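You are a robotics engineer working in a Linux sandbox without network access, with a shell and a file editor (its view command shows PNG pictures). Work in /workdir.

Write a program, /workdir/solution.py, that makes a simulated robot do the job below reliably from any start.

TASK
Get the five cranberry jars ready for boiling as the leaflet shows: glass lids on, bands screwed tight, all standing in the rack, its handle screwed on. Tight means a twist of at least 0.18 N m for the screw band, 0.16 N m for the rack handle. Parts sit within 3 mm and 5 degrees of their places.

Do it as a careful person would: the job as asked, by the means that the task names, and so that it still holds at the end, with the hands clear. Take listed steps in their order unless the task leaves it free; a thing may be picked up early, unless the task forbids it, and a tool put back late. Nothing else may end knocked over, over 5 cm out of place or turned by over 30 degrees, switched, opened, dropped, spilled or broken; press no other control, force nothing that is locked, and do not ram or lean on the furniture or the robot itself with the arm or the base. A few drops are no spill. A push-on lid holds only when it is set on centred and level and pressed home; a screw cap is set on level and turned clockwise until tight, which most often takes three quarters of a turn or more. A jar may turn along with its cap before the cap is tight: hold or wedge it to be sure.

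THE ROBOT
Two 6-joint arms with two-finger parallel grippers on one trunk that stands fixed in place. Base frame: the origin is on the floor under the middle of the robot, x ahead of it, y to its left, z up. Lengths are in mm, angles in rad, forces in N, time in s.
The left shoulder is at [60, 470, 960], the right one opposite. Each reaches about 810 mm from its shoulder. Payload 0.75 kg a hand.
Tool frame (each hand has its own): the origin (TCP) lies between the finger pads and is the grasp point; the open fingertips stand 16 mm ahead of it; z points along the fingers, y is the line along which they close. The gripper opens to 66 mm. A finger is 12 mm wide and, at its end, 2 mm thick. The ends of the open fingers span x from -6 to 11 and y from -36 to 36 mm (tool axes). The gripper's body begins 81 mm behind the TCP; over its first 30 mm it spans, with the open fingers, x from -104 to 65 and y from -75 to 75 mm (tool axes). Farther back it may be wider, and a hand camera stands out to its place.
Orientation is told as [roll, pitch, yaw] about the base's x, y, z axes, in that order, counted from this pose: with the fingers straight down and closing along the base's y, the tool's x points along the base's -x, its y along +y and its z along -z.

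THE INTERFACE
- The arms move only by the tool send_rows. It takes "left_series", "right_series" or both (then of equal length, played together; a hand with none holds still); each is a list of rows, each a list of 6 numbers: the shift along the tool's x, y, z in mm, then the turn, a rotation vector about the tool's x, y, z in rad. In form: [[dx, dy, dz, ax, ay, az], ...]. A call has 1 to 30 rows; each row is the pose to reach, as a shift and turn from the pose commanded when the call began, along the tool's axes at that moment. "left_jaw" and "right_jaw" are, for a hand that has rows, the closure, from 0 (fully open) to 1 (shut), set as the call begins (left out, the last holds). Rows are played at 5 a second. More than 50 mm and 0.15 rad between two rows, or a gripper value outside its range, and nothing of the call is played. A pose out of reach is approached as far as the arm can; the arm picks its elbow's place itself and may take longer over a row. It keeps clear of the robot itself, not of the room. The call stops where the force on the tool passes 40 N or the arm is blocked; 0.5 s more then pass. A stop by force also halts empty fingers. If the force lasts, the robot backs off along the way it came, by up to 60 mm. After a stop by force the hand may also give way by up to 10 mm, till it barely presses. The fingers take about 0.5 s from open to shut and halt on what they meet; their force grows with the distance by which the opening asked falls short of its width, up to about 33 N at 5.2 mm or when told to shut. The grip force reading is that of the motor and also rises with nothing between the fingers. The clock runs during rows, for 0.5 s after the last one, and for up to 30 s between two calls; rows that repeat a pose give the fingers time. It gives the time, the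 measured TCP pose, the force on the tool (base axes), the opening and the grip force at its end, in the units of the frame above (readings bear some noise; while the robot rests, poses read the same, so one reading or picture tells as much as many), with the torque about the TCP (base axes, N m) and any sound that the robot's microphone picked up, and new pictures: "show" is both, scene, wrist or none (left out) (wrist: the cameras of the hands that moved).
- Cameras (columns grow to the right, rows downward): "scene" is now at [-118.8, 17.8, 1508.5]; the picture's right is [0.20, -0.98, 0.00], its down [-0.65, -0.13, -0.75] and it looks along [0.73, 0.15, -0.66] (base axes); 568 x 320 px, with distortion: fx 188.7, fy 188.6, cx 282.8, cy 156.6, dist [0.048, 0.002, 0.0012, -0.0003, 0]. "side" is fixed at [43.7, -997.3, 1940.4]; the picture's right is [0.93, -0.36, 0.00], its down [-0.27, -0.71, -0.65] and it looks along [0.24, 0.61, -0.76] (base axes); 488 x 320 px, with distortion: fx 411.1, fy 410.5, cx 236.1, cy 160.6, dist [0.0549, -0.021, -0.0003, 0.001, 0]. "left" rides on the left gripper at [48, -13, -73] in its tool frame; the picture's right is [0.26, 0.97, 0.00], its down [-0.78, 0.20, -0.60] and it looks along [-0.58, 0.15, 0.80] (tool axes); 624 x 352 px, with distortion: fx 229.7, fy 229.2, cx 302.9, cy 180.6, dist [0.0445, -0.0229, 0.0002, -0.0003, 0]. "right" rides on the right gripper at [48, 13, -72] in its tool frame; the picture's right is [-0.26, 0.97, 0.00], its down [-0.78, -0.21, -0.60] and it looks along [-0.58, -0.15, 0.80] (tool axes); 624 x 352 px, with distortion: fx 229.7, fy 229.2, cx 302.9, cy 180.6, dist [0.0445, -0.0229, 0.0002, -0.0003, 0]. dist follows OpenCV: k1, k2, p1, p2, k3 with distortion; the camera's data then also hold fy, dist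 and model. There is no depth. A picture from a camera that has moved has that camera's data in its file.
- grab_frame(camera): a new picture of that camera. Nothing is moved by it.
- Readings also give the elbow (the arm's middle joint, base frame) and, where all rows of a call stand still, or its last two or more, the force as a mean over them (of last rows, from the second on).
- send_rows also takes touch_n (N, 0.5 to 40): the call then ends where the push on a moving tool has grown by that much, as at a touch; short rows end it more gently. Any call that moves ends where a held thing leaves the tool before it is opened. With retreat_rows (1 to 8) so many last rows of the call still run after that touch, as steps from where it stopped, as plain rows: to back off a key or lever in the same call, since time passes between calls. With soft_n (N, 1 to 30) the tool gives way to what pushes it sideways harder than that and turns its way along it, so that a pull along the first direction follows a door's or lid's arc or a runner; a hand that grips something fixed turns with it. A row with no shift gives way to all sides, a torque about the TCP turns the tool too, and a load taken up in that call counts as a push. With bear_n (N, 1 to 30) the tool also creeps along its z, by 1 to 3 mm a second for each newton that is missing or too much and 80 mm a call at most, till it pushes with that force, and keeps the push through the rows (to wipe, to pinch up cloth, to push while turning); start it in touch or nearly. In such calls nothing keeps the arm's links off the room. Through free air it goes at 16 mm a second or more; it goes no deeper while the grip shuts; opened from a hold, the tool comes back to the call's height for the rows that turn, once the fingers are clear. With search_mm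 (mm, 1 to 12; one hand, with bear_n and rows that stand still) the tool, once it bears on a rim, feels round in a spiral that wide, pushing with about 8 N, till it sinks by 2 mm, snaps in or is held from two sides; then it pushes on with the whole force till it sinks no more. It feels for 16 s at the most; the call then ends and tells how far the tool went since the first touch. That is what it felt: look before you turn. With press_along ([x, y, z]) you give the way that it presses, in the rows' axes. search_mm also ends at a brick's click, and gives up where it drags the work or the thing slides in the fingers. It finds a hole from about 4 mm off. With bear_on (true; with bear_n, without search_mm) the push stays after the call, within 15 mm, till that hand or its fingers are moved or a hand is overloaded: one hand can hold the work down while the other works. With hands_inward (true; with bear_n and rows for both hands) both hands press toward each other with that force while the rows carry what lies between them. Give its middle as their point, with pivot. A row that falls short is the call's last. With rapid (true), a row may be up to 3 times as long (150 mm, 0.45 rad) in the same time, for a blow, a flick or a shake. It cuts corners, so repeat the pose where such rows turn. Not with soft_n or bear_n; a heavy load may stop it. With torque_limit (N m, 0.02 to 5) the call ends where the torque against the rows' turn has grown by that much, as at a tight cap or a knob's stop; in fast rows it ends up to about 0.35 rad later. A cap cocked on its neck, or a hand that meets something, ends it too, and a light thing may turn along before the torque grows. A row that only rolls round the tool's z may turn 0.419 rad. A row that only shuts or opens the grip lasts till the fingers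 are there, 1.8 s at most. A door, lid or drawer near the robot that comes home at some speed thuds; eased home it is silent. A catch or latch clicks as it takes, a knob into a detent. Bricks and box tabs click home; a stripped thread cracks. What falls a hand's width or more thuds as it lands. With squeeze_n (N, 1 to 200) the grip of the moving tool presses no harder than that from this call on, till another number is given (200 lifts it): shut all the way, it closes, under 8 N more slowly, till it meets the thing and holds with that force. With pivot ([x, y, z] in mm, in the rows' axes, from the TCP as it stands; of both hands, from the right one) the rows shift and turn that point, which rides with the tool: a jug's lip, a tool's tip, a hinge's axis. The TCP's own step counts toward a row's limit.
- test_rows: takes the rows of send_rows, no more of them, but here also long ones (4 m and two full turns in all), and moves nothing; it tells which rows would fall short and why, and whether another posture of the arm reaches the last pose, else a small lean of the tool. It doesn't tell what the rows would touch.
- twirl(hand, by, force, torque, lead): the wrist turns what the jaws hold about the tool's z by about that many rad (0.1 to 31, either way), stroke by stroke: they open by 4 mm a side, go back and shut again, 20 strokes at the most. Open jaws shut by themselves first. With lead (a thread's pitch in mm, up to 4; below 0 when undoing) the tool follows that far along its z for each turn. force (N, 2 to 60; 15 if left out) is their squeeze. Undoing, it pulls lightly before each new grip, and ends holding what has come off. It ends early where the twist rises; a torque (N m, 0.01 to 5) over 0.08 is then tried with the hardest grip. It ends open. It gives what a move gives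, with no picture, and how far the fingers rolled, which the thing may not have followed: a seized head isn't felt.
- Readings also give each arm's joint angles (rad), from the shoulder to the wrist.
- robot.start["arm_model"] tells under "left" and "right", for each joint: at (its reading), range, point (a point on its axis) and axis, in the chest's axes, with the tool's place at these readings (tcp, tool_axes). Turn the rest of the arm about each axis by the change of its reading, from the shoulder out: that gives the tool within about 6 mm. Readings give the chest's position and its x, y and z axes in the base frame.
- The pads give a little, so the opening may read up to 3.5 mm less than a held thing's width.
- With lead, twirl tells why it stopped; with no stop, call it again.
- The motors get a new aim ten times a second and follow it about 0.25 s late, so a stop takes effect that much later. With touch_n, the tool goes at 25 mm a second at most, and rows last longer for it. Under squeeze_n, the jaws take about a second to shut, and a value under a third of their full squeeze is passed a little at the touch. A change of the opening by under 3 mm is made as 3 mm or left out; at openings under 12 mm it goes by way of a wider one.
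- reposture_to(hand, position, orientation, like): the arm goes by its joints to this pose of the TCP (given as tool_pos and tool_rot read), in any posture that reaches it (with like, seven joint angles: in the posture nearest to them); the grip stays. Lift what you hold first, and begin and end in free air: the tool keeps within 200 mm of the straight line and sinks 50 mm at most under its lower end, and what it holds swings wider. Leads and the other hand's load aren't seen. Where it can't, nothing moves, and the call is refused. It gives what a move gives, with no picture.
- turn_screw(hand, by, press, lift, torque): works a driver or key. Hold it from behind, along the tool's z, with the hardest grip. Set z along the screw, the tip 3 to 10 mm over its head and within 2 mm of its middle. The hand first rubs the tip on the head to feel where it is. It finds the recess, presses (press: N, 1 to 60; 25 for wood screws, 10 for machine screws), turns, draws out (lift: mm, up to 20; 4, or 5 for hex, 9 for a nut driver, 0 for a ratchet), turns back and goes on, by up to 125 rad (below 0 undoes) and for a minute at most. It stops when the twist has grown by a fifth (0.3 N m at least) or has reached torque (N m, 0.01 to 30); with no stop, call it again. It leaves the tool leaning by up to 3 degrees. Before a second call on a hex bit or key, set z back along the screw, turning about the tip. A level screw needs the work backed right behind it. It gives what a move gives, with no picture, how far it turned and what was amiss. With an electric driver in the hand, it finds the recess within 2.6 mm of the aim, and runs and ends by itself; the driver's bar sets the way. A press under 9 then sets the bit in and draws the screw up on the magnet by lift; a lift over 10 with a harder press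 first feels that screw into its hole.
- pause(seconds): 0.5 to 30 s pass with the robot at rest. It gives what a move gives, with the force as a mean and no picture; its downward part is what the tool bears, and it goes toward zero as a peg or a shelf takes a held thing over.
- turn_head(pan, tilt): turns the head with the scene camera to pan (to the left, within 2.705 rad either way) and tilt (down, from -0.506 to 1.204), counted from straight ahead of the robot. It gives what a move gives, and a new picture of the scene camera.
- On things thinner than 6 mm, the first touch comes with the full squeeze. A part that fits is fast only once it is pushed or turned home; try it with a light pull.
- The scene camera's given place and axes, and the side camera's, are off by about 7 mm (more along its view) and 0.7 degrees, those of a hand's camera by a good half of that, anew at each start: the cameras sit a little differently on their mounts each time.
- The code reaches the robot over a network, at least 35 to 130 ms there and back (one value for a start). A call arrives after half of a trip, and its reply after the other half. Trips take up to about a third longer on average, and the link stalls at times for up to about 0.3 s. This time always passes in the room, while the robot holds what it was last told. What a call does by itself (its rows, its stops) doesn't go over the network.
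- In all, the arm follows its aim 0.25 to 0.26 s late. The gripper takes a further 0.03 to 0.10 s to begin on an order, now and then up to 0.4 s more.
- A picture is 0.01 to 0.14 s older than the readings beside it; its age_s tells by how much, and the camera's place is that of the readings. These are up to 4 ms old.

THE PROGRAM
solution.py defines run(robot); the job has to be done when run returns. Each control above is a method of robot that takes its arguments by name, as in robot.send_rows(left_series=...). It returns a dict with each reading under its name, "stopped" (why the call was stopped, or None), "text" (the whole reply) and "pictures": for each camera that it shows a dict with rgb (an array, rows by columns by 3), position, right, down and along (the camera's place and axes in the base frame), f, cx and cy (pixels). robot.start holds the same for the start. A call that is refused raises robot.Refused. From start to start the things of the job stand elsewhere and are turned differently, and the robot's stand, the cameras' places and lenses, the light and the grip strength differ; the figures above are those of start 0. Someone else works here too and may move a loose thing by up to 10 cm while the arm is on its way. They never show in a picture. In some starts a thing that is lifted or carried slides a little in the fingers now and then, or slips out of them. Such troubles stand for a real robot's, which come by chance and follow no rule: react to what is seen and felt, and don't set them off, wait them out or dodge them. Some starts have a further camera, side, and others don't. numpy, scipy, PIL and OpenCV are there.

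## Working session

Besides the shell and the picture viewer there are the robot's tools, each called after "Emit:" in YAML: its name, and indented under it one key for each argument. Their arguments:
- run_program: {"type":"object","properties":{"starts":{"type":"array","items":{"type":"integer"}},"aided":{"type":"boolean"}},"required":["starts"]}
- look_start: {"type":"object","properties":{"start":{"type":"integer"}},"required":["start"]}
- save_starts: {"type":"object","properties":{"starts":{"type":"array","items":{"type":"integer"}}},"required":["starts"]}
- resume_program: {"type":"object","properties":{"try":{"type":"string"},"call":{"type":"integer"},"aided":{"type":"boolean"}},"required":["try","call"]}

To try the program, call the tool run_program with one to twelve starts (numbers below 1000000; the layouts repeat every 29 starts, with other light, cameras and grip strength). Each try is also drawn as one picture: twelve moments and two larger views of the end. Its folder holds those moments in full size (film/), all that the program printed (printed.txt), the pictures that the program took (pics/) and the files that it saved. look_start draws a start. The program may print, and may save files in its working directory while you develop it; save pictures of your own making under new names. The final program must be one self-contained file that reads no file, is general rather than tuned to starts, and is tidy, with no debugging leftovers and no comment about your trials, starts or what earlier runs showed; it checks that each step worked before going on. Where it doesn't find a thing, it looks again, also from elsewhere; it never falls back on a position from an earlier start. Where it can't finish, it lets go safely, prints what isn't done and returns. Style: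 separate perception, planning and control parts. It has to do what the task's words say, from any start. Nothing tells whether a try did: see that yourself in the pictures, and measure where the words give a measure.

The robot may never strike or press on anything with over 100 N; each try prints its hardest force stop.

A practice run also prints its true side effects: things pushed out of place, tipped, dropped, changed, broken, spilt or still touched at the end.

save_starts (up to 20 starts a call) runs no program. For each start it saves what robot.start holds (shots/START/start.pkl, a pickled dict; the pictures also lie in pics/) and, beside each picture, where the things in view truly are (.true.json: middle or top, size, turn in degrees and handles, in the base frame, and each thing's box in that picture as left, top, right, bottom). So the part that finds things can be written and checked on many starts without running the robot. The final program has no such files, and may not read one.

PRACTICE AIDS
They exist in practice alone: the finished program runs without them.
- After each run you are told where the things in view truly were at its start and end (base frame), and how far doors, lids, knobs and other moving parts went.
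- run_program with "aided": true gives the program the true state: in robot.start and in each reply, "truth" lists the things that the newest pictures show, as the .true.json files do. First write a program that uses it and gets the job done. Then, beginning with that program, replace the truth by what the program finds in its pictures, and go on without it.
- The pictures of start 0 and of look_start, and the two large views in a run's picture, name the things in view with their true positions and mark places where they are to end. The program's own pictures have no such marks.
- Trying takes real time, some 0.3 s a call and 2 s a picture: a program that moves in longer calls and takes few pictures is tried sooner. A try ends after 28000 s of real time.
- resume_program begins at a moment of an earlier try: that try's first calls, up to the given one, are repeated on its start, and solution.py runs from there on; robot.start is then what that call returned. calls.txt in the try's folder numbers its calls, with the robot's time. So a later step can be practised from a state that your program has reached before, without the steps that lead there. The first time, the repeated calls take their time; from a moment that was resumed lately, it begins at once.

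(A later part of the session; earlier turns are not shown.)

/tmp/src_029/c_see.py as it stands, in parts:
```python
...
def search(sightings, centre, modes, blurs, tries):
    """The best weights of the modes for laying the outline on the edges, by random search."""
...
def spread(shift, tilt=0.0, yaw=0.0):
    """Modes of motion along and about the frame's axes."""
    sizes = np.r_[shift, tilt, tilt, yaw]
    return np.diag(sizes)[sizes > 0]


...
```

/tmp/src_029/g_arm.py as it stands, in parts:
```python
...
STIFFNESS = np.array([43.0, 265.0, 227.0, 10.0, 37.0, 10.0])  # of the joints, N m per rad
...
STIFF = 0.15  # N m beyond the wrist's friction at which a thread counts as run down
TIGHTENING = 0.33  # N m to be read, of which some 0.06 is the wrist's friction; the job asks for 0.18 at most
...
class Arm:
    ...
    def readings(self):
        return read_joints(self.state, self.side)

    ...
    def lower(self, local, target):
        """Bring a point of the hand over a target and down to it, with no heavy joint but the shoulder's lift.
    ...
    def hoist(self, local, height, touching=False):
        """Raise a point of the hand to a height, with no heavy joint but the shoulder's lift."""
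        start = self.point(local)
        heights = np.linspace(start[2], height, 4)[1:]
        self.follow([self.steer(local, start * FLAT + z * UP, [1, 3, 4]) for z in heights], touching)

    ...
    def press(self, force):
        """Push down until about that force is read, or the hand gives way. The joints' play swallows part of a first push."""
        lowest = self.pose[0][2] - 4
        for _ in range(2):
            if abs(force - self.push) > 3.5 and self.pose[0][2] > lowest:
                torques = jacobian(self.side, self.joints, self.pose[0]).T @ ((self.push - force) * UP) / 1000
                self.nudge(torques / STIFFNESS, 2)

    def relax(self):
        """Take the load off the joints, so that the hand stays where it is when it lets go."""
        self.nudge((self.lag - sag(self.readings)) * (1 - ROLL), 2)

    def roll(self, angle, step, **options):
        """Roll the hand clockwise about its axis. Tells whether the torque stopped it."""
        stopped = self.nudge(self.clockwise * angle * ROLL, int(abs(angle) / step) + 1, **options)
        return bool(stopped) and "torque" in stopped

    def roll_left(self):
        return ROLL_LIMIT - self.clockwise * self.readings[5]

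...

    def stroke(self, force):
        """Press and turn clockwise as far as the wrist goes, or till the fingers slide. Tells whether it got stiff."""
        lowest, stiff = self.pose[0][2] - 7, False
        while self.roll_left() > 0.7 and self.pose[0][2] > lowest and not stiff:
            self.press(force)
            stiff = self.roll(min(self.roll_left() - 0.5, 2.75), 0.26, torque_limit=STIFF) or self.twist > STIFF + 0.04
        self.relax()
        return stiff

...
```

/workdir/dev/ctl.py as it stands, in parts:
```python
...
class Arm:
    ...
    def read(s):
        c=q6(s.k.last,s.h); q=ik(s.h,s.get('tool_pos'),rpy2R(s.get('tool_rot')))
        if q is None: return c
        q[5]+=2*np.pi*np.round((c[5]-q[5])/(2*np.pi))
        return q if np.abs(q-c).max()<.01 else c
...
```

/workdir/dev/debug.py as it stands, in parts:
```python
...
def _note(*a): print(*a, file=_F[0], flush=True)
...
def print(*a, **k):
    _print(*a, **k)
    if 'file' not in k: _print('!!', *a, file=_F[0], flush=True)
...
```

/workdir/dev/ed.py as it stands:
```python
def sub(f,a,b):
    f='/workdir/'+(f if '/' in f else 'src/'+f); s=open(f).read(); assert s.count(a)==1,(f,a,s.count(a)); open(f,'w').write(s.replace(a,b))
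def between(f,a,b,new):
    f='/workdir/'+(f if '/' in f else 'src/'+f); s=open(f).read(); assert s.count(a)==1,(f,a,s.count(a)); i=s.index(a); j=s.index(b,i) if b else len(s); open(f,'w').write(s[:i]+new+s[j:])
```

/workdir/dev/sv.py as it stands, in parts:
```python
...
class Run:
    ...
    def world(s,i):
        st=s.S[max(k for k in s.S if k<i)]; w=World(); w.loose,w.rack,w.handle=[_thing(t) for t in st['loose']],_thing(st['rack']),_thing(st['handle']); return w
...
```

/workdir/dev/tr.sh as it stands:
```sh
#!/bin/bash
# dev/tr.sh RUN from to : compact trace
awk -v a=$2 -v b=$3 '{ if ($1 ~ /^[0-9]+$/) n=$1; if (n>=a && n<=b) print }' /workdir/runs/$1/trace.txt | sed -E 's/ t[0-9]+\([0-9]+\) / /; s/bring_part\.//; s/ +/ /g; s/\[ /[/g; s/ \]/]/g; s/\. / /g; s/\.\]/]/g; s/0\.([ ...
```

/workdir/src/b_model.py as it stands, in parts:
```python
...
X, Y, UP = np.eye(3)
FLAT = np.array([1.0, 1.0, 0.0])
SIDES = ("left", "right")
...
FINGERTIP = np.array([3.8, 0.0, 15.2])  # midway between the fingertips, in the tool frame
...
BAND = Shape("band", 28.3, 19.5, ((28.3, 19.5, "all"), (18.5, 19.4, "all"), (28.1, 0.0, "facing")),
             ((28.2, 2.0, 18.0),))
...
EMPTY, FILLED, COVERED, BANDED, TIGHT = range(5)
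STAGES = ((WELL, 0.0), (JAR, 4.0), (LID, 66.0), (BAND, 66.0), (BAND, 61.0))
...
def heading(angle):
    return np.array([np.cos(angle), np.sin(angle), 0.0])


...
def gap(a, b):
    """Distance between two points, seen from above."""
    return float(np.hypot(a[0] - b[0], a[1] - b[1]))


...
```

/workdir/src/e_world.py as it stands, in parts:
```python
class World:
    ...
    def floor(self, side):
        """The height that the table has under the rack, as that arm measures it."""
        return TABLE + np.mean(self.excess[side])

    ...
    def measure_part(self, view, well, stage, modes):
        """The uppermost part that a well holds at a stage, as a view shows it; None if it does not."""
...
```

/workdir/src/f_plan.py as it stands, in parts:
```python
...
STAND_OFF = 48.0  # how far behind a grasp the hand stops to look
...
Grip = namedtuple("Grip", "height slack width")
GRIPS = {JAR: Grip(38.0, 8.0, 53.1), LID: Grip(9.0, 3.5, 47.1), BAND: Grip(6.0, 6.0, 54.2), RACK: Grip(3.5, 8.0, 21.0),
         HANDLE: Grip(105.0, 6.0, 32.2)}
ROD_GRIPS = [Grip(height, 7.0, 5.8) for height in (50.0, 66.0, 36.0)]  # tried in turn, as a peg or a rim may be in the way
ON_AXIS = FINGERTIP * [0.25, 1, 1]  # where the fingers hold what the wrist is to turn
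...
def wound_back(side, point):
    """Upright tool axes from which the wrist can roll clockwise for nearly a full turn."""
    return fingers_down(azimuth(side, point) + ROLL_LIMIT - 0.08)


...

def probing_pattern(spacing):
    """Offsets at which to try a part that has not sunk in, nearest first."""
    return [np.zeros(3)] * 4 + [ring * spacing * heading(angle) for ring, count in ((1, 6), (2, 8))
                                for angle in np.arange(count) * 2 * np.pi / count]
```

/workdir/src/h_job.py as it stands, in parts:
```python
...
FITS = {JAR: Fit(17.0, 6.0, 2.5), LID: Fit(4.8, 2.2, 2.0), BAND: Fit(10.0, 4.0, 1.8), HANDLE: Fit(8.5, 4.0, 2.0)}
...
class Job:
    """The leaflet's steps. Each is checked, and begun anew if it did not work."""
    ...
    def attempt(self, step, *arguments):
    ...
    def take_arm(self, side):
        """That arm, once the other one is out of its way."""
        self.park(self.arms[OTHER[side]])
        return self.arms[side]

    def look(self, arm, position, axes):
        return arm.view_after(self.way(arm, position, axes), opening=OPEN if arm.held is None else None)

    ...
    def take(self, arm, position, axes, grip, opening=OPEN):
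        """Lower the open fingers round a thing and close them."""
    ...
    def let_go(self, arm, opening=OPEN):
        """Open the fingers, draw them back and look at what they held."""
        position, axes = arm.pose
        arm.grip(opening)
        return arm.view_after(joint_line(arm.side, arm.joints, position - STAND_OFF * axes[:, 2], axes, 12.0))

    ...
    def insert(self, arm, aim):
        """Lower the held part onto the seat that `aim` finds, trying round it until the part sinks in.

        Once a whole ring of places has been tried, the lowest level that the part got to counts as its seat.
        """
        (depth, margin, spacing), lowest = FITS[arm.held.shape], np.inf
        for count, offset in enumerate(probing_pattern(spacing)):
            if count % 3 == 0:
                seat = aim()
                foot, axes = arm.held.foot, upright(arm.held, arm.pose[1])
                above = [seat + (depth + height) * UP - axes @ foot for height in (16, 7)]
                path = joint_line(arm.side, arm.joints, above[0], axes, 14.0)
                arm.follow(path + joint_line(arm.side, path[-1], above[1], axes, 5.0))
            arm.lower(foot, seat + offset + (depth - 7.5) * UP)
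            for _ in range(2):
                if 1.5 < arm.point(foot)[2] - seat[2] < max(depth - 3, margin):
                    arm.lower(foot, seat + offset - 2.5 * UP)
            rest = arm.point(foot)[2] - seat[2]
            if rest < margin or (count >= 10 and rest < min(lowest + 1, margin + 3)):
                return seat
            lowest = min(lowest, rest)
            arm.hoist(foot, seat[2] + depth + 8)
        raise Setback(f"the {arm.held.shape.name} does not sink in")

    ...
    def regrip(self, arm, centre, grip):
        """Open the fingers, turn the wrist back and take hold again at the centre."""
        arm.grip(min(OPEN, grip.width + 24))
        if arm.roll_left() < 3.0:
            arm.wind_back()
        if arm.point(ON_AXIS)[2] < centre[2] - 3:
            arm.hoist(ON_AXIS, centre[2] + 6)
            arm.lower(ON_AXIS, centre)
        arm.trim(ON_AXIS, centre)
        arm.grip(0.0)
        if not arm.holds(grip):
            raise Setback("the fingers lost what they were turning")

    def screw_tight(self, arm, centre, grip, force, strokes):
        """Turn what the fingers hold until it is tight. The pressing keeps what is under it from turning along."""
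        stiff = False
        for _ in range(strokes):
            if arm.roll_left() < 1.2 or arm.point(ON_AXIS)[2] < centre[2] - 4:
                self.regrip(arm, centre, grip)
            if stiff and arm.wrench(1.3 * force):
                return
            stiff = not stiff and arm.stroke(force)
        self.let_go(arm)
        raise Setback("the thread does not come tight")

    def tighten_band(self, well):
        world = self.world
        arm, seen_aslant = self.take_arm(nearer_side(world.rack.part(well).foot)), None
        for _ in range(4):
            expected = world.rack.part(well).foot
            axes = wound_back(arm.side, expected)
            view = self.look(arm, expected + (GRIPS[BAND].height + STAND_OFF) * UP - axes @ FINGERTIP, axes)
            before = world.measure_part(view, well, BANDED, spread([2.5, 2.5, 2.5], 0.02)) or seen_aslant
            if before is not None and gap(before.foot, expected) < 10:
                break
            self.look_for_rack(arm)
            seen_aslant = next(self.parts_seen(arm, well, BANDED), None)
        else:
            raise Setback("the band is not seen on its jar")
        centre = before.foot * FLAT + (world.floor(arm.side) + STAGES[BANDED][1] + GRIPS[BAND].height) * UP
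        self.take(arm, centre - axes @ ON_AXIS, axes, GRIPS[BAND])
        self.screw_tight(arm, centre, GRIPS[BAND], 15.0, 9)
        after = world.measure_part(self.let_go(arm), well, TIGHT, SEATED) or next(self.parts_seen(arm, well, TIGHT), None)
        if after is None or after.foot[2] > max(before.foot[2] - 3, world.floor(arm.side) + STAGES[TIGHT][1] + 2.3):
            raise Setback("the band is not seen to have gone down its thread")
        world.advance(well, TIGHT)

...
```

```bash
cd /workdir && cp -r src /tmp/src_032 && cat > /tmp/e1.py <<'EOF'
exec(open('/workdir/dev/ed.py').read())
between('g_arm.py','    def stroke(self, force):',None,'''    def has_slid(self, start, depth):
        """Whether the fingers have sunk by that depth below a point, or have left the upright through it."""
        point = self.point(ON_AXIS)
        return point[2] < start[2] - depth or gap(point, start) > 5.5

    def stroke(self, force):
        """Press and turn clockwise as far as the wrist goes, or till the fingers slide. Tells whether it got stiff."""
        start, stiff = self.point(ON_AXIS), False
        while self.roll_left() > 0.7 and not stiff and not self.has_slid(start, 7.0):
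            self.press(force)
            stiff = self.roll(min(self.roll_left() - 0.5, 2.75), 0.26, torque_limit=STIFF) or self.twist > STIFF + 0.04
        self.relax()
        return stiff

    def wrench(self, force):
        """Press and twist bit by bit, as a stop in full turn swings back. Tells whether the full torque was met."""
        start = self.point(ON_AXIS)
        self.press(force)
        if not self.has_slid(start, 6.0) and self.roll(0.7, 0.05, torque_limit=STIFF):
            self.press(force)
        for _ in range(8):
            if self.twist < TIGHTENING and not self.has_slid(start, 6.0):
                self.roll((TIGHTENING + 0.12 - self.twist) / STIFFNESS[5], 0.02)
        tight = self.twist >= TIGHTENING
        self.relax()
        return tight
''')
sub('h_job.py','''            arm.hoist(ON_AXIS, centre[2] + 6)
            arm.lower(ON_AXIS, centre)
''','''            arm.hoist(ON_AXIS, centre[2] + 6)
        for _ in range(2):
            if arm.point(ON_AXIS)[2] > centre[2] + 2:
                arm.lower(ON_AXIS, centre)
''')
sub('h_job.py','arm.point(ON_AXIS)[2] < centre[2] - 4:','arm.has_slid(centre, 5.0):')
sub('h_job.py','''(world.floor(arm.side) + STAGES[BANDED][1] + GRIPS[BAND].height) * UP
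        self.take(arm, centre - axes @ ON_AXIS, axes, GRIPS[BAND])
        self.screw_tight(arm, centre, GRIPS[BAND], 15.0, 9)''','''(world.floor(arm.side) + STAGES[TIGHT][1] + DEEP_GRIP.height) * UP
        self.take(arm, centre - axes @ ON_AXIS, axes, DEEP_GRIP)
        self.screw_tight(arm, centre, DEEP_GRIP, 15.0, 10)''')
sub('f_plan.py','ROD_GRIPS = [','DEEP_GRIP = Grip(3.0, 6.0, 54.2)  # for screwing a band: the fingers widen toward the hand, and so keep it from slipping aside\nROD_GRIPS = [')
EOF
python3 /tmp/e1.py; sh dev/tr.sh 032_start121 118 175 | cut -c1-150; grep -n "STEP\|!!" runs/032_start121/trace.txt | sed -n 8,20p
```

```text
118 r insert.lower [335.5 -64 821.2] z(-.046 -.049) F [-4 -7 9] Tz -.02 w 47.3 
 lower off [0.9 -0.6 5.3]
119 r insert.hoist [334.9 -65.2 831.3] z(-.047 -.049) F [4 4 -2] Tz .03 w 47.3 
120 r insert.lower [335.7 -64.1 821.1] z(-.050 -.046) F [-1 -2 9] Tz -.03 w 47.3 
 lower off [2 1 5.2]
121 r insert.hoist [336 -63.5 831.1] z(-.046 -.039) F [2 2 -3] Tz .07 w 47.3 
122 r insert.lower [335.3 -65.7 821] z(-.053 -.062) F [-5 -7 8] Tz .04 w 47.3 
 lower off [0.6 1.1 5.2]
123 r insert.hoist [335.6 -65.8 831] z(-.050 -.053) F [1 3 -2] Tz .04 w 47.3 
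124 r insert.aim_at_well.look [388.4 -84.5 868.4] z(-.037 -.055) F [-2 -2 1] Tz -.02 w 47.3 PIC 
 held lid [2.9 -0.1 22.7] ax(.070 .001) m.83 -> lid [2.5 -0.1 22.7] ax(.094 .001) m.81 est [388.8 -84 867.3]
 part 4 jar [336.2 -64.4 747.9] ax(.000 .000) m.47 rel [2.1 -1.7 -1.7] 
125 r insert [338 -65.8 830.8] z(-.050 -.074) F [1 -0 1] Tz .06 w 47.3 
126 r insert.lower [336.1 -66.1 821.2] z(-.056 -.081) F [-1 -2 6] Tz .03 w 47.3 
 lower off [-0.7 0.5 5.6]
127 r insert.hoist [335 -68 831.6] z(-.058 -.080) F [1 2 -2] Tz .02 w 47.3 
128 r insert.lower [341.9 -62.7 824.5] z(-.032 -.064) F [-2 -5 10] Tz 0.0 w 47.3 
 lower off [2.2 2.2 8.9]
129 r insert.hoist [340.9 -63.2 830.3] z(-.034 -.062) F [2 2 -2] Tz .05 w 47.3 
130 r insert.lower [340.4 -60.3 824.1] z(-.040 -.055) F [-3 -7 10] Tz .04 w 47.3 
 lower off [1.8 1.9 8.5]
131 r insert.hoist [340.8 -59.5 832.4] z(-.034 -.047) F [4 5 -2] Tz .02 w 47.3 
132 r insert.aim_at_well.look [388.1 -85.3 867.3] z(-.051 -.077) F [-4 -5 0] Tz -.07 w 47.3 PIC 
 held lid [2.5 -0.1 22.7] ax(.094 .001) m.81 -> lid [2.5 0.2 21.7] ax(.126 .000) m.52 est [388.2 -84.8 867.1]
 part 4 jar [336.1 -63.9 747.7] ax(.000 .000) m.45 rel [2.1 -1.2 -1.8] 
133 r insert [335.3 -64.7 829] z(-.073 -.102) F [1 1 1] Tz .07 w 47.3 
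134 r insert.lower [337.4 -59.6 824.3] z(-.068 -.081) F [-3 -6 13] Tz .03 w 47.3 
 lower off [1.4 0.9 9.7]
135 r insert.hoist [337.6 -60.3 829.2] z(-.065 -.081) F [3 5 -3] Tz .07 w 47.3 
136 r insert.lower [335.2 -60.8 823.8] z(-.081 -.086) F [0 -4 12] Tz .08 w 47.3 
 lower off [1.9 0.8 9.2]
137 r insert.hoist [334.5 -61.8 830] z(-.080 -.082) F [3 4 -2] Tz -.03 w 47.3 
138 r insert.lower [334.1 -64.1 821.5] z(-.087 -.094) F [-0 -2 9] Tz 0.0 w 47.3 
 lower off [1.9 0.4 6.9]
139 r insert.hoist [333.2 -65 830.5] z(-.088 -.091) F [2 2 -3] Tz 0.0 w 47.3 
140 r insert.aim_at_well.look [387.1 -85.2 861.6] z(-.076 -.108) F [-6 -6 -1] Tz -.06 w 47.3 PIC 
 held lid [2.5 0.2 21.7] ax(.126 .000) m.52 -> lid [2.1 -0.1 21.3] ax(.144 .002) m.81 est [387.5 -84.6 861.7]
 part 4 jar [335.8 -63.2 748.4] ax(.000 .000) m.40 rel [1.8 -0.5 -1.1] 
141 r insert [336.3 -63.8 831.9] z(-.074 -.114) F [1 1 1] Tz .07 w 47.3 
142 r insert.lower [333.9 -65 821.2] z(-.092 -.131) F [-3 -3 10] Tz .07 w 47.3 
 lower off [1.3 1.6 7]
143 r insert.hoist [332.9 -66.2 828.2] z(-.095 -.132) F [3 2 -2] Tz .05 w 47.3 
144 r insert.lower [334.5 -65.1 821.6] z(-.084 -.133) F [-1 -3 9] Tz .04 w 47.3 
 lower off [-0.9 2.6 7.3]
145 r insert.hoist [334.7 -64 831.7] z(-.078 -.121) F [4 5 -2] Tz .01 w 47.3 
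146 r insert.lower [339.6 -65.8 825.6] z(-.059 -.136) F [-5 -7 15] Tz -.01 w 47.3 
 lower off [1.6 0.8 11.4]
147 r insert.hoist [338.9 -66.2 829.5] z(-.060 -.135) F [4 4 -2] Tz .03 w 47.3 
148 r well_has_reached.free_hands.set_aside [312.7 -209.9 780.8] z(-.100 -.099) F [1 1 2] Tz .09 w 47.3 
149 r well_has_reached.free_hands.set_aside.move [314.5 -209.3 758.9] z(-.104 -.104) F [-2 -3 1] Tz .02 w 47.3 
150 r well_has_reached.free_hands.set_aside.lower [314.3 -210.9 753.8] z(-.108 -.113) F [-4 -4 11] Tz .09 w 47.3 
 lower off [-0.2 -0.5 5]
151 r well_has_reached.free_hands.set_aside.let_go.grip [314.7 -210.8 749.2] z(-.107 -.112) F [-2 -2 2] Tz .02 w 66.0 
152 r well_has_reached.free_hands.set_aside.let_go [320.9 -206 802.1] z(-.101 -.113) F [0 -1 -2] Tz -.01 w 66.0 PIC 
153 r well_has_reached.parts_seen.look [337.8 -83.5 877.3] z(-.003 -.007) F [-4 -5 -1] Tz -.06 w 66.0 PIC 
 rack True rack [303.4 -1.8 748.3] ax(.009 -.006) m.48 yaw7.6 
 part 4 None rel None 
154 r well_has_reached.parts_seen.look [316.5 -73.4 879.8] z(.000 -.001) F [2 1 -2] Tz .04 w 66.0 PIC 
 rack True rack [304.2 -2.4 745.9] ax(-.001 .004) m.39 yaw8.1 
 part 4 None rel None 
!! Once more, as the lid does not sink in
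155 r fetch.look [314.4 -208.2 804.6] z(-.000 .001) F [0 1 2] Tz -.04 w 66.0 PIC 
 measure lid [314.4 -210.9 745] ax(.000 .000) m.73 
156 r fetch.pick_up.take.move [312.9 -209.1 762.1] z(-.001 .002) F [0 1 1] Tz .04 w 66.0 
157 r fetch.pick_up.take.lower [313.5 -211 752.7] z(.001 -.007) F [0 -0 1] Tz -.04 w 66.0 
 lower off [-1 -0.3 -1.3]
158 r fetch.pick_up.take.grip [313.6 -211.3 752.6] z(.001 -.007) F [1 1 3] Tz .08 w 47.1 
159 r insert.aim_at_well.look [384.7 -95.2 864.3] z(.002 .006) F [-4 -4 -0] Tz -.06 w 47.1 PIC 
 held lid [2.9 0 22.8] ax(-.008 -.000) m.81 -> lid [2 0 21.7] ax(-.004 -.003) m.73 est [385.7 -93.7 864.3]
 part 4 jar [335.2 -63.2 748.7] ax(.000 .000) m.37 rel [-0.5 3.5 -1.5] 
160 r insert [337 -65.4 828.7] z(.004 .003) F [1 1 1] Tz .02 w 47.1 
161 r insert.lower [334.1 -66 820.1] z(-.012 -.004) F [-1 -2 10] Tz 0.0 w 47.1 
 lower off [-0.1 -1.3 5.7]
162 r insert.hoist [333.1 -67.9 830.1] z(-.010 -.003) F [3 2 -4] Tz -.04 w 47.1 
163 r insert.lower [334.5 -64.2 820.1] z(-.004 .009) F [-2 -3 9] Tz 0.0 w 47.1 
 lower off [0.4 0.6 5.8]
164 r insert.hoist [335.3 -63.7 830.6] z(.003 .019) F [2 3 -2] Tz .04 w 47.1 
165 r insert.lower [334.7 -63.6 820.2] z(-.003 .012) F [-4 -6 9] Tz -.02 w 47.1 
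 lower off [0.5 1.1 5.9]
166 r insert.hoist [335.8 -62.4 831.1] z(.005 .024) F [3 4 -3] Tz -.06 w 47.1 
167 r insert.aim_at_well.look [384 -99.1 867] z(-.003 .000) F [-1 -1 -3] Tz -.06 w 47.1 PIC 
 held lid [2 0 21.7] ax(-.004 -.003) m.73 -> lid [2.4 0.3 21.4] ax(.028 -.005) m.75 est [384.4 -97.9 867.1]
 part 4 jar [335.6 -62 748.6] ax(.000 .000) m.47 rel [0 4.7 -1.6] 
168 r insert [335.8 -63.1 827.9] z(-.009 -.030) F [1 0 3] Tz -.01 w 47.1 
169 r insert.lower [334.7 -62.9 820.2] z(-.018 -.036) F [-4 -7 11] Tz 0.0 w 47.1 
 lower off [-0.5 0.1 6]
170 r insert.hoist [334.7 -62.7 829.1] z(-.012 -.029) F [4 5 -3] Tz .05 w 47.1 
171 r insert.lower [336.1 -62.5 820.8] z(-.008 -.035) F [-5 -7 11] Tz -.01 w 47.1 
 lower off [-1.1 0.5 6.6]
172 r insert.hoist [335.2 -64.8 826.5] z(-.010 -.042) F [2 3 -3] Tz -.04 w 47.1 
173 r insert.lower [337.3 -58 825.4] z(-.001 -.011) F [-4 -4 12] Tz -.03 w 47.1 
 lower off [1.2 3.4 11.2]
174 r insert.hoist [337.3 -58.9 830] z(-.001 -.013) F [3 2 -2] Tz .04 w 47.1 
175 r insert.aim_at_well.look [386.1 -90.4 869.2] z(-.004 -.018) F [0 0 -3] Tz -.08 w 47.1 PIC 
 held lid [2.4 0.3 21.4] ax(.028 -.005) m.75 -> lid [2.1 0.2 21.5] ax(.052 -.003) m.82 est [386.7 -89.2 869.3]
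 part 4 jar [335.6 -62.8 749] ax(.000 .000) m.39 rel [0 3.9 -1.3] 
143:STEP 75 bring_part 2
160:STEP 85 bring_part 2
271:!! Once more, as the lid does not sink in
368:!! Once more, as the lid does not sink in
384:STEP 222 bring_part 2
419:STEP 242 bring_part 2
437:STEP 252 bring_part 2
453:STEP 261 bring_part 3
485:STEP 279 bring_part 3
510:STEP 293 bring_part 3
536:STEP 306 bring_part 3
555:STEP 317 bring_part 3
573:STEP 327 tighten_band 1
```

```bash
cd /workdir && sh dev/tr.sh 032_start121 75 85 | cut -c1-150; echo ...; sh dev/tr.sh 032_start121 208 262 | grep -v "hoist\|fetch" | cut -c1-150; python3 dev/ins.py lid 032_start121 032_start117 032_start145 2>&1 | cut -c1-200 | head -30
```

```text
75 l let_go [314.9 70.9 834.8] z(-.002 .007) F [-1 -0 -3] Tz -.06 w 66.0 PIC 
 part 1 jar [314.5 71.7 749.2] ax(.008 .008) m.73 rel [-0.1 -0.2 -0.2] 
STEP 75 bring_part 2
76 l take_arm.park [284.6 440.2 999.8] z(-.016 .003) F [0 -1 -2] Tz .05 w 66.0 
77 r fetch.look [530.6 -92.6 815.4] z(.102 .073) F [-8 -6 -0] Tz .06 w 66.0 PIC 
 measure lid [531.5 -90 751] ax(.000 .000) m.62 
78 r fetch.pick_up.take.move [532.7 -89.6 767] z(.093 .072) F [-7 -7 1] Tz -.04 w 66.0 
79 r fetch.pick_up.take.lower [531.8 -89.7 760.8] z(.088 .070) F [-3 -2 2] Tz -.03 w 66.0 
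 lower off [0.4 0.4 0.5]
80 r fetch.pick_up.take.grip [532.1 -89.4 760.7] z(.091 .071) F [-5 -4 2] Tz 0.0 w 47.1 
81 r insert.aim_at_well.look [304.3 -71.9 872.4] z(.051 .107) F [2 4 -2] Tz .01 w 47.1 PIC 
 held lid [5.8 0 24.8] ax(-.116 -.000) m.00 -> lid [3.3 -0.1 25.1] ax(-.147 -.001) m.78 est [305.2 -70.3 869]
 part 3 jar [252.7 -51.9 749.6] ax(.000 .000) m.42 rel [1.5 -3.5 0.3] 
82 r insert [253.7 -53.8 832.2] z(.062 .132) F [1 0 2] Tz .07 w 47.1 
83 r insert.lower [252.5 -53.6 821.1] z(.055 .131) F [-2 -4 8] Tz .02 w 47.1 
 lower off [0.6 0 2.8]
84 r let_go.grip [251.4 -54.3 816] z(.049 .125) F [0 -1 1] Tz 0.0 w 66.0 
85 r let_go [250.7 -59.6 868.8] z(.063 .140) F [2 1 -3] Tz -.01 w 66.0 PIC 
 part 3 lid [252.7 -52 809.8] ax(.017 .014) m.80 rel [1.7 -3.7 -1.5] 
STEP 85 bring_part 2
...
208 r well_has_reached.free_hands.set_aside.move [314 -209.2 758.2] z(-.085 -.089) F [1 1 2] Tz -.03 w 46.6 
209 r well_has_reached.free_hands.set_aside.lower [314 -211.6 752.7] z(-.090 -.098) F [-4 -3 13] Tz .07 w 46.6 
 lower off [0.2 -0.3 4.7]
210 r well_has_reached.free_hands.set_aside.let_go.grip [313.9 -212.1 748.9] z(-.091 -.100) F [-2 -1 6] Tz 0.1 w 65.6 
211 r well_has_reached.free_hands.set_aside.let_go [320.4 -206.6 802.1] z(-.087 -.097) F [0 -1 -4] Tz -.03 w 65.6 PIC 
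212 r well_has_reached.parts_seen.look [341.4 -87.8 878.1] z(-.005 -.009) F [-4 -5 -0] Tz -.09 w 65.6 PIC 
 rack True rack [303.2 -1.4 748.3] ax(.008 -.006) m.47 yaw7.6 
 part 4 None rel None 
213 r well_has_reached.parts_seen.look [318.7 -72.6 878.1] z(-.000 .003) F [3 5 -0] Tz .06 w 65.6 PIC 
 rack True rack [303.5 -0.6 747.1] ax(.001 -.005) m.41 yaw7.7 
 part 4 None rel None 
!! Once more, as the lid does not sink in
 measure lid [314.8 -211.6 745] ax(.000 .000) m.76 
 lower off [-0.4 -0.2 0.3]
218 r insert.aim_at_well.look [385.7 -96.1 868.9] z(-.004 -.006) F [-5 -5 0] Tz -.05 w 46.6 PIC 
 held lid [2.4 0 24.5] ax(.003 .000) m.80 -> lid [0.6 -0.2 25.4] ax(-.014 -.000) m.82 est [387.7 -93.5 865.1]
 part 4 jar [335 -62.5 749] ax(.000 .000) m.37 rel [0.5 2.6 -1.8] 
219 r insert [334.8 -64.3 832.8] z(.008 .014) F [0 -1 1] Tz .08 w 46.6 
220 r insert.lower [333.5 -65.4 821.2] z(-.002 .002) F [-0 -2 5] Tz .03 w 46.4 
 lower off [0.4 -0.4 2.9]
221 r let_go.grip [331.4 -66 816.6] z(-.012 -.004) F [-1 -1 1] Tz .02 w 65.6 
222 r let_go [331.8 -66.5 870.1] z(-.005 .002) F [0 0 -3] Tz -.02 w 65.6 PIC 
 part 4 lid [333.9 -64.7 813.1] ax(-.005 -.024) m.74 rel [-0.6 0.7 0.3] 
STEP 222 bring_part 2
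 measure lid [591.9 -165.5 751] ax(.000 .000) m.57 
 lower off [2.3 1.6 2.8]
 lower off [-0.1 0.3 -0.8]
228 r insert.aim_at_well.look [291.2 11.2 867.2] z(.050 .141) F [-4 -6 -1] Tz -.06 w 47.1 PIC 
 held lid [4.3 0 23.5] ax(-.149 -.000) m.00 -> lid [4.2 0.1 22.9] ax(-.109 .001) m.59 est [291.2 11.7 866]
 part 2 jar [239.7 32.9 750.7] ax(.000 .000) m.47 rel [-0.8 -0.4 -0.6] 
229 r insert [240.9 33.9 831.6] z(.039 .108) F [0 0 1] Tz -.01 w 47.1 
230 r insert.lower [240.9 33.6 821.6] z(.037 .102) F [0 -0 7] Tz -.02 w 47.1 
 lower off [1.2 1.1 5.7]
232 r insert.lower [240.6 33.4 821.5] z(.038 .104) F [-0 -4 8] Tz .01 w 47.1 
 lower off [0.9 0.9 5.6]
234 r insert.lower [240.4 33.5 821.6] z(.038 .105) F [-2 -5 8] Tz -.02 w 47.1 
 lower off [0.6 1.1 5.7]
236 r insert.aim_at_well.look [293.2 11.5 865.9] z(.036 .099) F [-1 0 -3] Tz -.05 w 47.1 PIC 
 held lid [4.2 0.1 22.9] ax(-.109 .001) m.59 -> lid [1.9 -0 24.2] ax(-.160 .002) m.67 est [294.2 14.5 863.5]
 part 2 jar [239.7 33.7 750.8] ax(.000 .000) m.55 rel [-0.9 0.4 -0.5] 
237 r insert [240.8 30.9 832.2] z(.051 .148) F [0 -0 2] Tz .03 w 47.1 
238 r insert.lower [239 30.8 821.4] z(.040 .142) F [-0 -4 6] Tz .02 w 47.1 
 lower off [0.3 0.1 4.4]
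239 r insert.lower [239.1 30.8 821.3] z(.042 .142) F [-1 -2 7] Tz .03 w 47.1 
 lower off [0.4 0.1 4.1]
240 r insert.lower [239.6 32.3 821.5] z(.045 .147) F [-1 -4 6] Tz .04 w 47.1 
 lower off [1 1.7 4.4]
241 r let_go.grip [238.7 32.5 821.1] z(.043 .149) F [-1 -2 5] Tz .03 w 66.0 
242 r let_go [235.8 25.4 869.6] z(.040 .148) F [-0 0 -3] Tz 0.0 w 66.0 PIC 
 part 2 lid [240 33.1 810.9] ax(.016 .024) m.73 rel [-0.7 0 -2.5] 
STEP 242 bring_part 2
 measure lid [541 -250.2 751] ax(.000 .000) m.96 
 lower off [1.8 1.1 2.1]
 lower off [1.7 1 2]
248 r insert.aim_at_well.look [423.6 -19.2 873.6] z(.008 .007) F [-6 -7 -1] Tz -.02 w 46.4 PIC 
 held lid [6.6 0 26] ax(-.005 -.000) m.00 -> lid [3.4 0 26.9] ax(-.031 -.001) m.72 est [424 -18.6 868.3]
 part 0 jar [374.6 9.4 751.1] ax(.000 .000) m.51 rel [0.2 0.5 -0] 
249 r insert [373.6 6.9 831.7] z(.012 .017) F [-3 -4 0] Tz .03 w 46.4 
250 r insert.lower [374.9 8.7 823.7] z(.017 .023) F [-4 -5 5] Tz .03 w 46.4 
 lower off [0.7 0 3.5]
251 r let_go.grip [374 7.4 817.6] z(.009 .011) F [-6 -7 1] Tz .07 w 66.0 
252 r let_go [374.8 8.7 875.5] z(.020 .030) F [2 2 -2] Tz -.02 w 66.0 PIC 
 part 0 lid [374 7.6 813.1] ax(-.010 -.010) m.55 rel [-0.5 -0.9 0] 
STEP 252 bring_part 2
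 measure lid [618.6 -255.3 751] ax(.000 .000) m.89 
 lower off [-1.6 -0.5 -0.4]
257 r insert.aim_at_well.look [366.6 45.5 869.4] z(.036 .076) F [-6 -8 -1] Tz -.02 w 47.3 PIC 
 held lid [3 0 24.1] ax(-.089 .000) m.00 -> lid [0.9 -0.3 25.4] ax(-.129 .000) m.70 est [368.5 49.1 865.9]
 part 1 jar [315.5 70.6 751.2] ax(.000 .000) m.60 rel [-0.9 0.9 -0.2] 
258 r insert [314.4 66.2 829.9] z(.053 .117) F [2 3 1] Tz .04 w 47.3 
259 r insert.lower [313.8 66.8 822.1] z(.049 .114) F [-2 -6 4] Tz .03 w 47.3 
 lower off [0.3 -0.2 3.8]
260 r let_go.grip [313.3 67.1 820.5] z(.046 .113) F [-1 -3 2] Tz .04 w 66.0 
261 r let_go [312 62.3 874.8] z(.055 .122) F [2 4 -2] Tz .01 w 66.0 PIC 
 part 1 lid [315.2 69.7 810.8] ax(.017 .025) m.86 rel [-1.2 0.3 -2.7] 
STEP 261 bring_part 3
 measure band [435.3 -88.5 751] ax(.000 .000) m.56 
032_start121
 81r grip 60.7 held 24.8->25.1 ax-0.15 | jar (253 -52) 49.6 m0.42 | 21.1(8) open 16.0 | lid (253 -52) 9.8 m0.80 |
 100r grip 53.9 held 24.1->22.5 ax0.03 | jar (335 -66) 49.0 m0.48 | 21.0(10)^ 20.9(11)^ 20.8(7)^
         108r grip 53.9 held 22.5->22.7 ax0.06 | jar (335 -65) 48.8 m0.48 | 21.1(9)^ 21.1(10)^ 20.9(10)^
         116r grip 53.9 held 22.7->22.7 ax0.07 | jar (336 -65) 48.5 m0.39 | 21.2(9)^ 21.1(9)^ 21.0(8)^
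         124r grip 53.9 held 22.7->22.7 ax0.09 | jar (336 -64) 47.9 m0.47 | 21.2(6)^ 24.5(10)^ 24.1(10)^
         132r grip 53.9 held 22.7->21.7 ax0.13 | jar (336 -64) 47.7 m0.45 | 24.3(13)^ 23.8(12)^ 21.5(9)^
         140r grip 53.9 held 21.7->21.3 ax0.14 | jar (336 -63) 48.4 m0.40 | 21.2(10)^ 21.6(9)^ 25.6(15)^ open 49.2 | rack (303 -2) 48.3 m0.48 | | rack (304 -2) 45.9 m0.39 |
 159r grip 52.6 held 22.8->21.7 ax-0.00 | jar (335 -63) 48.7 m0.37 | 20.1(10)^ 20.1(9)^ 20.2(9)^
         167r grip 52.6 held 21.7->21.4 ax0.03 | jar (336 -62) 48.6 m0.47 | 20.2(11)^ 20.8(11)^ 25.4(12)^
         175r grip 52.6 held 21.4->21.5 ax0.05 | jar (336 -63) 49.0 m0.39 | 20.8(10)^ 20.9(11)^ 20.8(9)^
         183r grip 52.6 held 21.5->21.8 ax0.07 | jar (335 -63) 49.0 m0.43 | 21.2(13)^ 22.8(10)^ 23.1(12)^
         191r grip 52.6 held 21.8->19.6 ax0.11 | jar (335 -63) 49.1 m0.45 | 23.7(14)^ 23.2(14)^ 21.2(12)^
         199r grip 52.6 held 19.6->20.4 ax0.13 | jar (338 -68) 49.6 m0.46 | 24.6(13)^ 24.6(15)^ 24.6(15)^ open 48.9 | rack (303 -1) 48.3 m0.47 | | rack (304 -1) 47.1 m0.41 |
 218r grip 54.3 held 24.5->25.4 ax-0.01 | jar (335 -62) 49.0 m0.37 | 21.2(5) open 16.6 | lid (334 -65) 13.1 m0.74 |
 228r grip 59.3 held 23.5->22.9 ax-0.11 | jar (240 33) 50.7 m0.47 | 21.6(7)^ 21.5(8)^ 21.6(8)^
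         236r grip 59.3 held 22.9->24.2 ax-0.16 | jar (240 34) 50.8 m0.55 | 21.4(6) 21.3(7) 21.5(6) open 21.1 | lid (240 33) 10.9 m0.73 |
 248r grip 61.8 held 26.0->26.9 ax-0.03 | jar (375 9) 51.1 m0.51 | 23.7(5) open 17.6 | lid (374 8) 13.1 m0.55 |
 257r grip 59.8 held 24.1->25.4 ax-0.13 | jar (316 71) 51.2 m0.60 | 22.1(4) open 20.5 | lid (315 70) 10.8 m0.86 |
032_start117
 83r grip 59.8 held 23.7->24.5 ax-0.14 | jar (256 -38) 50.8 m0.53 | 20.7(5) open 20.7 | lid (256 -37) 9.3 m0.87 |
 102r grip 53.2 held 23.4->22.8 ax0.00 | jar (338 -60) 50.0 m0.56 | 19.3(7) open 19.4 | lid (337 -60) 12.2 m0.86 |
 112r grip 56.7 held 20.9->21.7 ax-0.02 | jar (253 46) 50.8 m0.47 | 17.7(3) open 17.8 | lid (252 46) 12.0 m0.58 |
 130r grip 52.7 held 22.9->24.1 ax-0.05 | jar (383 11) 50.7 m0.56 | 19.6(4) open 19.9 | lid (381 10) 11.7 m0.52 |
 139r grip 57.3 held 21.8->22.7 ax-0.22 | jar (331 76) 50.7 m0.51 | 19.1(3) open 19.2 | lid (331 76) 10.7 m0.73 |
032_start145
 84r grip 57.4 held 21.5->21.0 ax-0.06 | jar (251 -41) 47.9 m0.62 | 15.1(4) open 13.0 | lid (252 -38) 5.4 m0.82 |
 93r grip 59.3 held 23.5->24.8 ax-0.01 | jar (334 -59) 47.5 m0.56 | 17.0(4) open 17.0 | lid (333 -60) 8.5 m0.81 |
 111r grip 54.0 held 24.2->25.9 ax-0.03 | jar (244 42) 46.9 m0.51 | 17.2(3) open 17.1 | lid (244 43) 4.8 m0.79 |
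 129r grip 53.7 held 23.9->25.8 ax-0.04 | jar (380 11) 47.0 m0.43 | 23.5(8)^ 23.5(7)^ 23.6(5)^
```

```bash
cd /workdir && cat > dev/t101.py <<'EOF'
import glob,re,collections
H=collections.defaultdict(collections.Counter); 
for d in sorted(glob.glob('/workdir/runs/0[23][029]_start*')):
    if d.split('/')[-1][:3] not in('029','030','032'): continue
    T=open(d+'/trace.txt').read().split('\n'); kind=None; rests=[]; 
    for i,l in enumerate(T):
        m=re.match(r'\s+held (\w+)',l)
        if m: kind=m[1]
        m=re.match(r'(\d+) (\w) \S+ (\S+) n',l)
        if not m: continue
        tag=m[3]
        if tag.endswith('insert.lower'):
            off=float(re.search(r'(\S+)\s*\]',T[i+1])[1].strip('[')) if 'lower off' in T[i+1] else None; last=off
        elif tag.endswith('insert.hoist'): rests.append(last)
        elif 'insert' not in tag and kind:
            n=len(rests); H[kind][n]+=1
            if n>=5: print(d[-8:],m[1],kind,rests,last,tag.split('.',1)[-1][:30])
            rests=[]; kind=None
for k,v in H.items(): print(k,sorted(v.items()))
EOF
python3 dev/t101.py | cut -c1-220
```

```text
start104 117 lid [5.8, 5.6, 6.1, 4.9, 7.3, 7.4, 8.5, 5.1, 4.9] 4.5 let_go.grip
start108 416 handle [6.0, 6.0, 6.0, 5.8, 5.7] 1.2 stroke.press
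start121 148 lid [5.2, 5.1, 4.9, 5.2, 5.2, 5.0, 5.3, 5.2, 5.2, 5.6, 8.9, 8.5, 9.7, 9.2, 6.9, 7.0, 7.3, 11.4] 11.4 well_has_reached.free_hands.se
start121 207 lid [5.7, 5.8, 5.9, 6.0, 6.6, 11.2, 6.5, 6.6, 6.4, 6.4, 8.1, 8.4, 11.1, 10.6, 8.6, 11.1, 11.0, 11.1] 11.1 well_has_reached.free_hands.se
start145 148 lid [5.9, 5.9, 6.0, 5.5, 5.4, 5.7] -0.0 let_go.grip
jar [(0, 138), (3, 2)]
lid [(0, 134), (1, 2), (2, 1), (3, 1), (6, 1), (9, 1), (18, 2)]
band [(0, 134), (1, 3), (2, 2), (3, 1)]
handle [(0, 15), (1, 5), (2, 1), (3, 3), (5, 1)]
```

```bash
cd /workdir && cat > /tmp/e2.py <<'EOF'
exec(open('/workdir/dev/ed.py').read())
between('f_plan.py','def probing_pattern(spacing):',None,'''def probing_pattern(spacing):
    """Offsets at which to try a part that has not sunk in, nearest first. None stands for the best one so far."""
    inner, outer = ([radius * heading(angle) for angle in np.arange(count) * 2 * np.pi / count]
                    for radius, count in ((spacing, 6), (2 * spacing, 8)))
    return [np.zeros(3)] * 4 + inner + [None] * 2 + outer + [None] * 2
''')
sub('h_job.py','''        Once a whole ring of places has been tried, the lowest level that the part got to counts as its seat.
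        """
        (depth, margin, spacing), lowest = FITS[arm.held.shape], np.inf
        for count, offset in enumerate(probing_pattern(spacing)):
''','''        After each ring of places it goes back to where it got lowest, and that level may then count as its seat.
        """
        (depth, margin, spacing), lowest, best = FITS[arm.held.shape], np.inf, None
        for count, place in enumerate(probing_pattern(spacing)):
            offset = best if place is None else place
''')
sub('h_job.py','''            if rest < margin or (count >= 10 and rest < min(lowest + 1, margin + 3)):
                return seat
            lowest = min(lowest, rest)
''','''            if rest < margin or (place is None and rest < min(lowest + 1.5, margin + 3)):
                return seat
            if rest < lowest:
                lowest, best = rest, offset
''')
EOF
python3 /tmp/e2.py
cat > /tmp/x1.py <<'EOF'
def _work(job):
    job.attempt(job.survey); job.attempt(job.draw_rack)
    for stage in (1, 2, 3): job.attempt(job.bring_part, stage)
    w = job.world; well = w.rack.stages.index(BANDED)
    job.attempt(job.tighten_band, well)
    for side in SIDES:
        arm = job.take_arm(side); foot = w.rack.part(well).foot; axes = wound_back(side, foot)
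        view = job.look(arm, foot + (6 + STAND_OFF) * UP - axes @ FINGERTIP, axes)
        part = w.measure_part(view, well, TIGHT, spread([2.5, 2.5, 2.5], 0.02)) or w.rack.part(well)
        centre = part.foot * FLAT + (w.floor(side) + 61 + 3) * UP
        job.take(arm, centre - axes @ ON_AXIS, axes, DEEP_GRIP)
        def ready():
            if arm.roll_left() < 1.2 or arm.has_slid(centre, 5.0): job.regrip(arm, centre, DEEP_GRIP)
        for force in (19.5, 16.5, 13.5, 19.5, 16.5, 13.5):
            ready(); z = arm.point(ON_AXIS)[2]; ok = arm.wrench(force)
            _note('EXP wrench', side, force, ok, 'dz %.1f' % (arm.point(ON_AXIS)[2] - z))
        for limit in (0.2, 0.24, 0.28):
            ready(); arm.press(17.0); f = arm.push; q = arm.readings[5]; z = arm.point(ON_AXIS)[2]
            ok = arm.roll(0.3, 0.03, torque_limit=limit)
            _note('EXP limit', side, limit, ok, 'push', f, 'T', arm.twist, 'dq %.2f dz %.1f' % (abs(arm.readings[5] - q), arm.point(ON_AXIS)[2] - z))
            arm.relax()
        job.let_go(arm)
Job.work = _work
EOF
sh dev/build.sh d /tmp/x1.py; G=0 timeout 200 python3 dev/fake.py 1 2>&1 | tail -5
```

```text
1946 solution.py
Once more, as the thread does not come tight
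Once more, as the thread does not come tight
Stopping, as the thread does not come tight
Not done: 5 bands to screw tight, 1 handle to screw on
   sim 1429 s, calls 983, pics 82, cpu 7.8 bend (np.float64(0.56), 88) min clr (12, 0.0) max lean 0.5
```

```bash
cd /workdir && grep -n -i "torque\|tight\|turned" dev/fake.py | head -20; grep -n "exec\|solution" dev/fake.py | head
```

```text
27:            if 'torque_limit' in k:
29:                if s.roll>(8 if s.w[h]>40 else 19): stop='the torque grew'; s.c[h]=s.q[h].copy(); break
33:            p,R=forward(h,s.q[h]); o.update({h+'_tool_pos':p,h+'_tool_rot':Rotation.from_matrix(R@fingers_down(0)).as_euler('xyz'),h+'_joint angles':np.insert(s.q[h],2,0),h+'_grip_width':s.w[h],h+'_wrist_force':[0,0,0],h+'_wrist_torque':[0,0,.4*('wrench' in L and 'roll' in L and 'torque_limit' not in k)]})
2:import sys; exec(open('/workdir/dev/load.py').read()); exec(open('/workdir/dev/debug.py').read())
```

```bash
cd /workdir && sed -n 1,45p dev/fake.py | cut -c1-260; ls -t /tmp/*trace* trace.txt 2>/dev/null | head
```

```text
"""kinematic smoke test: ideal robot, perception stubbed by truth of shots/N"""
import sys; exec(open('/workdir/dev/load.py').read()); exec(open('/workdir/dev/debug.py').read())
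class Fake:
    class Refused(Exception): pass
    trace='/tmp/fake_trace.txt'
    def __init__(s,n,handle):
        s.start=pickle.load(open(f'/workdir/shots/{n}/start.pkl','rb')); T={}
        for f in glob.glob(f'/workdir/shots/{n}/**/*.true.json',recursive=True):
            j=json.load(open(f)); j=j if isinstance(j,list) else [v for v in j.values() if isinstance(v,list)][0]
            for t in truths({'truth':[x for x in j if x['name'].split()[-1] in('jar','lid','band','rack')]}): T[(t.shape.name,)+tuple(t.foot[:2].round())]=t
        s.things=list(T.values()); s.handle=handle; s.q={h:read_joints(s.start,h) for h in SIDES}; s.c={h:s.q[h]-sag(s.q[h]) for h in SIDES}; s.w={h:66. for h in SIDES}; s.t=0; s.roll=0; s.worst=[]; s.bend=(9,0); s.pics=0
    def send_rows(s,**k):
        h='left' if 'left_series' in k else 'right'; rows=np.array(k[h+'_series']); assert 1<=len(rows)<=30,len(rows); p0,R0=forward(h,s.c[h]); prev=np.zeros(6); stop=None
        f=sys._getframe(); L={}
        while f: L.setdefault(f.f_code.co_name,f.f_locals); f=f.f_back
        if h+'_jaw' in k:
            j=k[h+'_jaw']; assert 0<=j<=1
            s.w[h]=66*(1-j) if j<1 else L['take']['grip'].width if 'take' in L else 32.2 if 'hand_over' in L else L['regrip']['grip'].width
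        for r in rows:
            d=turn_of(turn(prev[3:]).T@turn(r[3:])); pure=np.abs(d[:2]).max()<1e-4 and np.abs(r[:3]-prev[:3]).max()<1e-2
            if np.linalg.norm(r[:3]-prev[:3])>50*(3 if 'rapid' in k else 1) or np.linalg.norm(r[3:]-prev[3:])>(.419 if pure else .45 if 'rapid' in k else .15): raise s.Refused('row limit %s %s'%(r-prev,d))
            prev=r; c=inverse(h,p0+R0@r[:3],R0@turn(r[3:])); c[5]=s.c[h][5]+wrap(c[5]-s.c[h][5]); dq=abs(c[5]-s.c[h][5]); s.c[h]=c; s.t+=.2; s.bend=min(s.bend,(round(c[4],2),len(_LOG)))
            assert np.linalg.norm(forward(h,c)[0]-p0-R0@r[:3])<.5,'reach'; assert abs(c[5])<3.04 and c[4]<2.19 and -1.8<c[1]<1.2 and c[2]<3.1,c
            x=c+sag(s.q[h]); b=friction(s.q[h]); q=np.clip(s.q[h],x-b,x+b)
            if 'stroke' in L or 'press' in L or 'relax' in L or ('hoist' in L and 'insert' not in L and 'set_handle' in L): q[:5]=s.q[h][:5]
            s.q[h]=q
            if 'torque_limit' in k:
                s.roll+=dq
                if s.roll>(8 if s.w[h]>40 else 19): stop='the torque grew'; s.c[h]=s.q[h].copy(); break
        if 'let_go' in L and 'set_handle' not in L: s.roll=0
        s.t+=.7; o={'clock':s.t,'stopped':stop,'pictures':s.start['pictures']}; s.pics+='show' in k
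        for h in SIDES:
            p,R=forward(h,s.q[h]); o.update({h+'_tool_pos':p,h+'_tool_rot':Rotation.from_matrix(R@fingers_down(0)).as_euler('xyz'),h+'_joint angles':np.insert(s.q[h],2,0),h+'_grip_width':s.w[h],h+'_wrist_force':[0,0,0],h+'_wrist_torque':[0,0,.4*('wrench' in L 
        return o
def track(views,t,*a,**k): return replace(t,match=.9)
def looks_right(v,t): return t is not None
unmistakable=looks_right
def detect(*a): return []
def calibrate_mount(*a): return 1
def find_handle(*a): return F.handle
def fit_handle(v,h,*a): return h
import os
ROD_GRIPS=ROD_GRIPS[int(os.environ.get("G",0)):]
def socket_meets_cloth(*a): return True
def cloth_hangs_from(*a): return len(_LOG)%4>0
/tmp/fake_trace.txt
```

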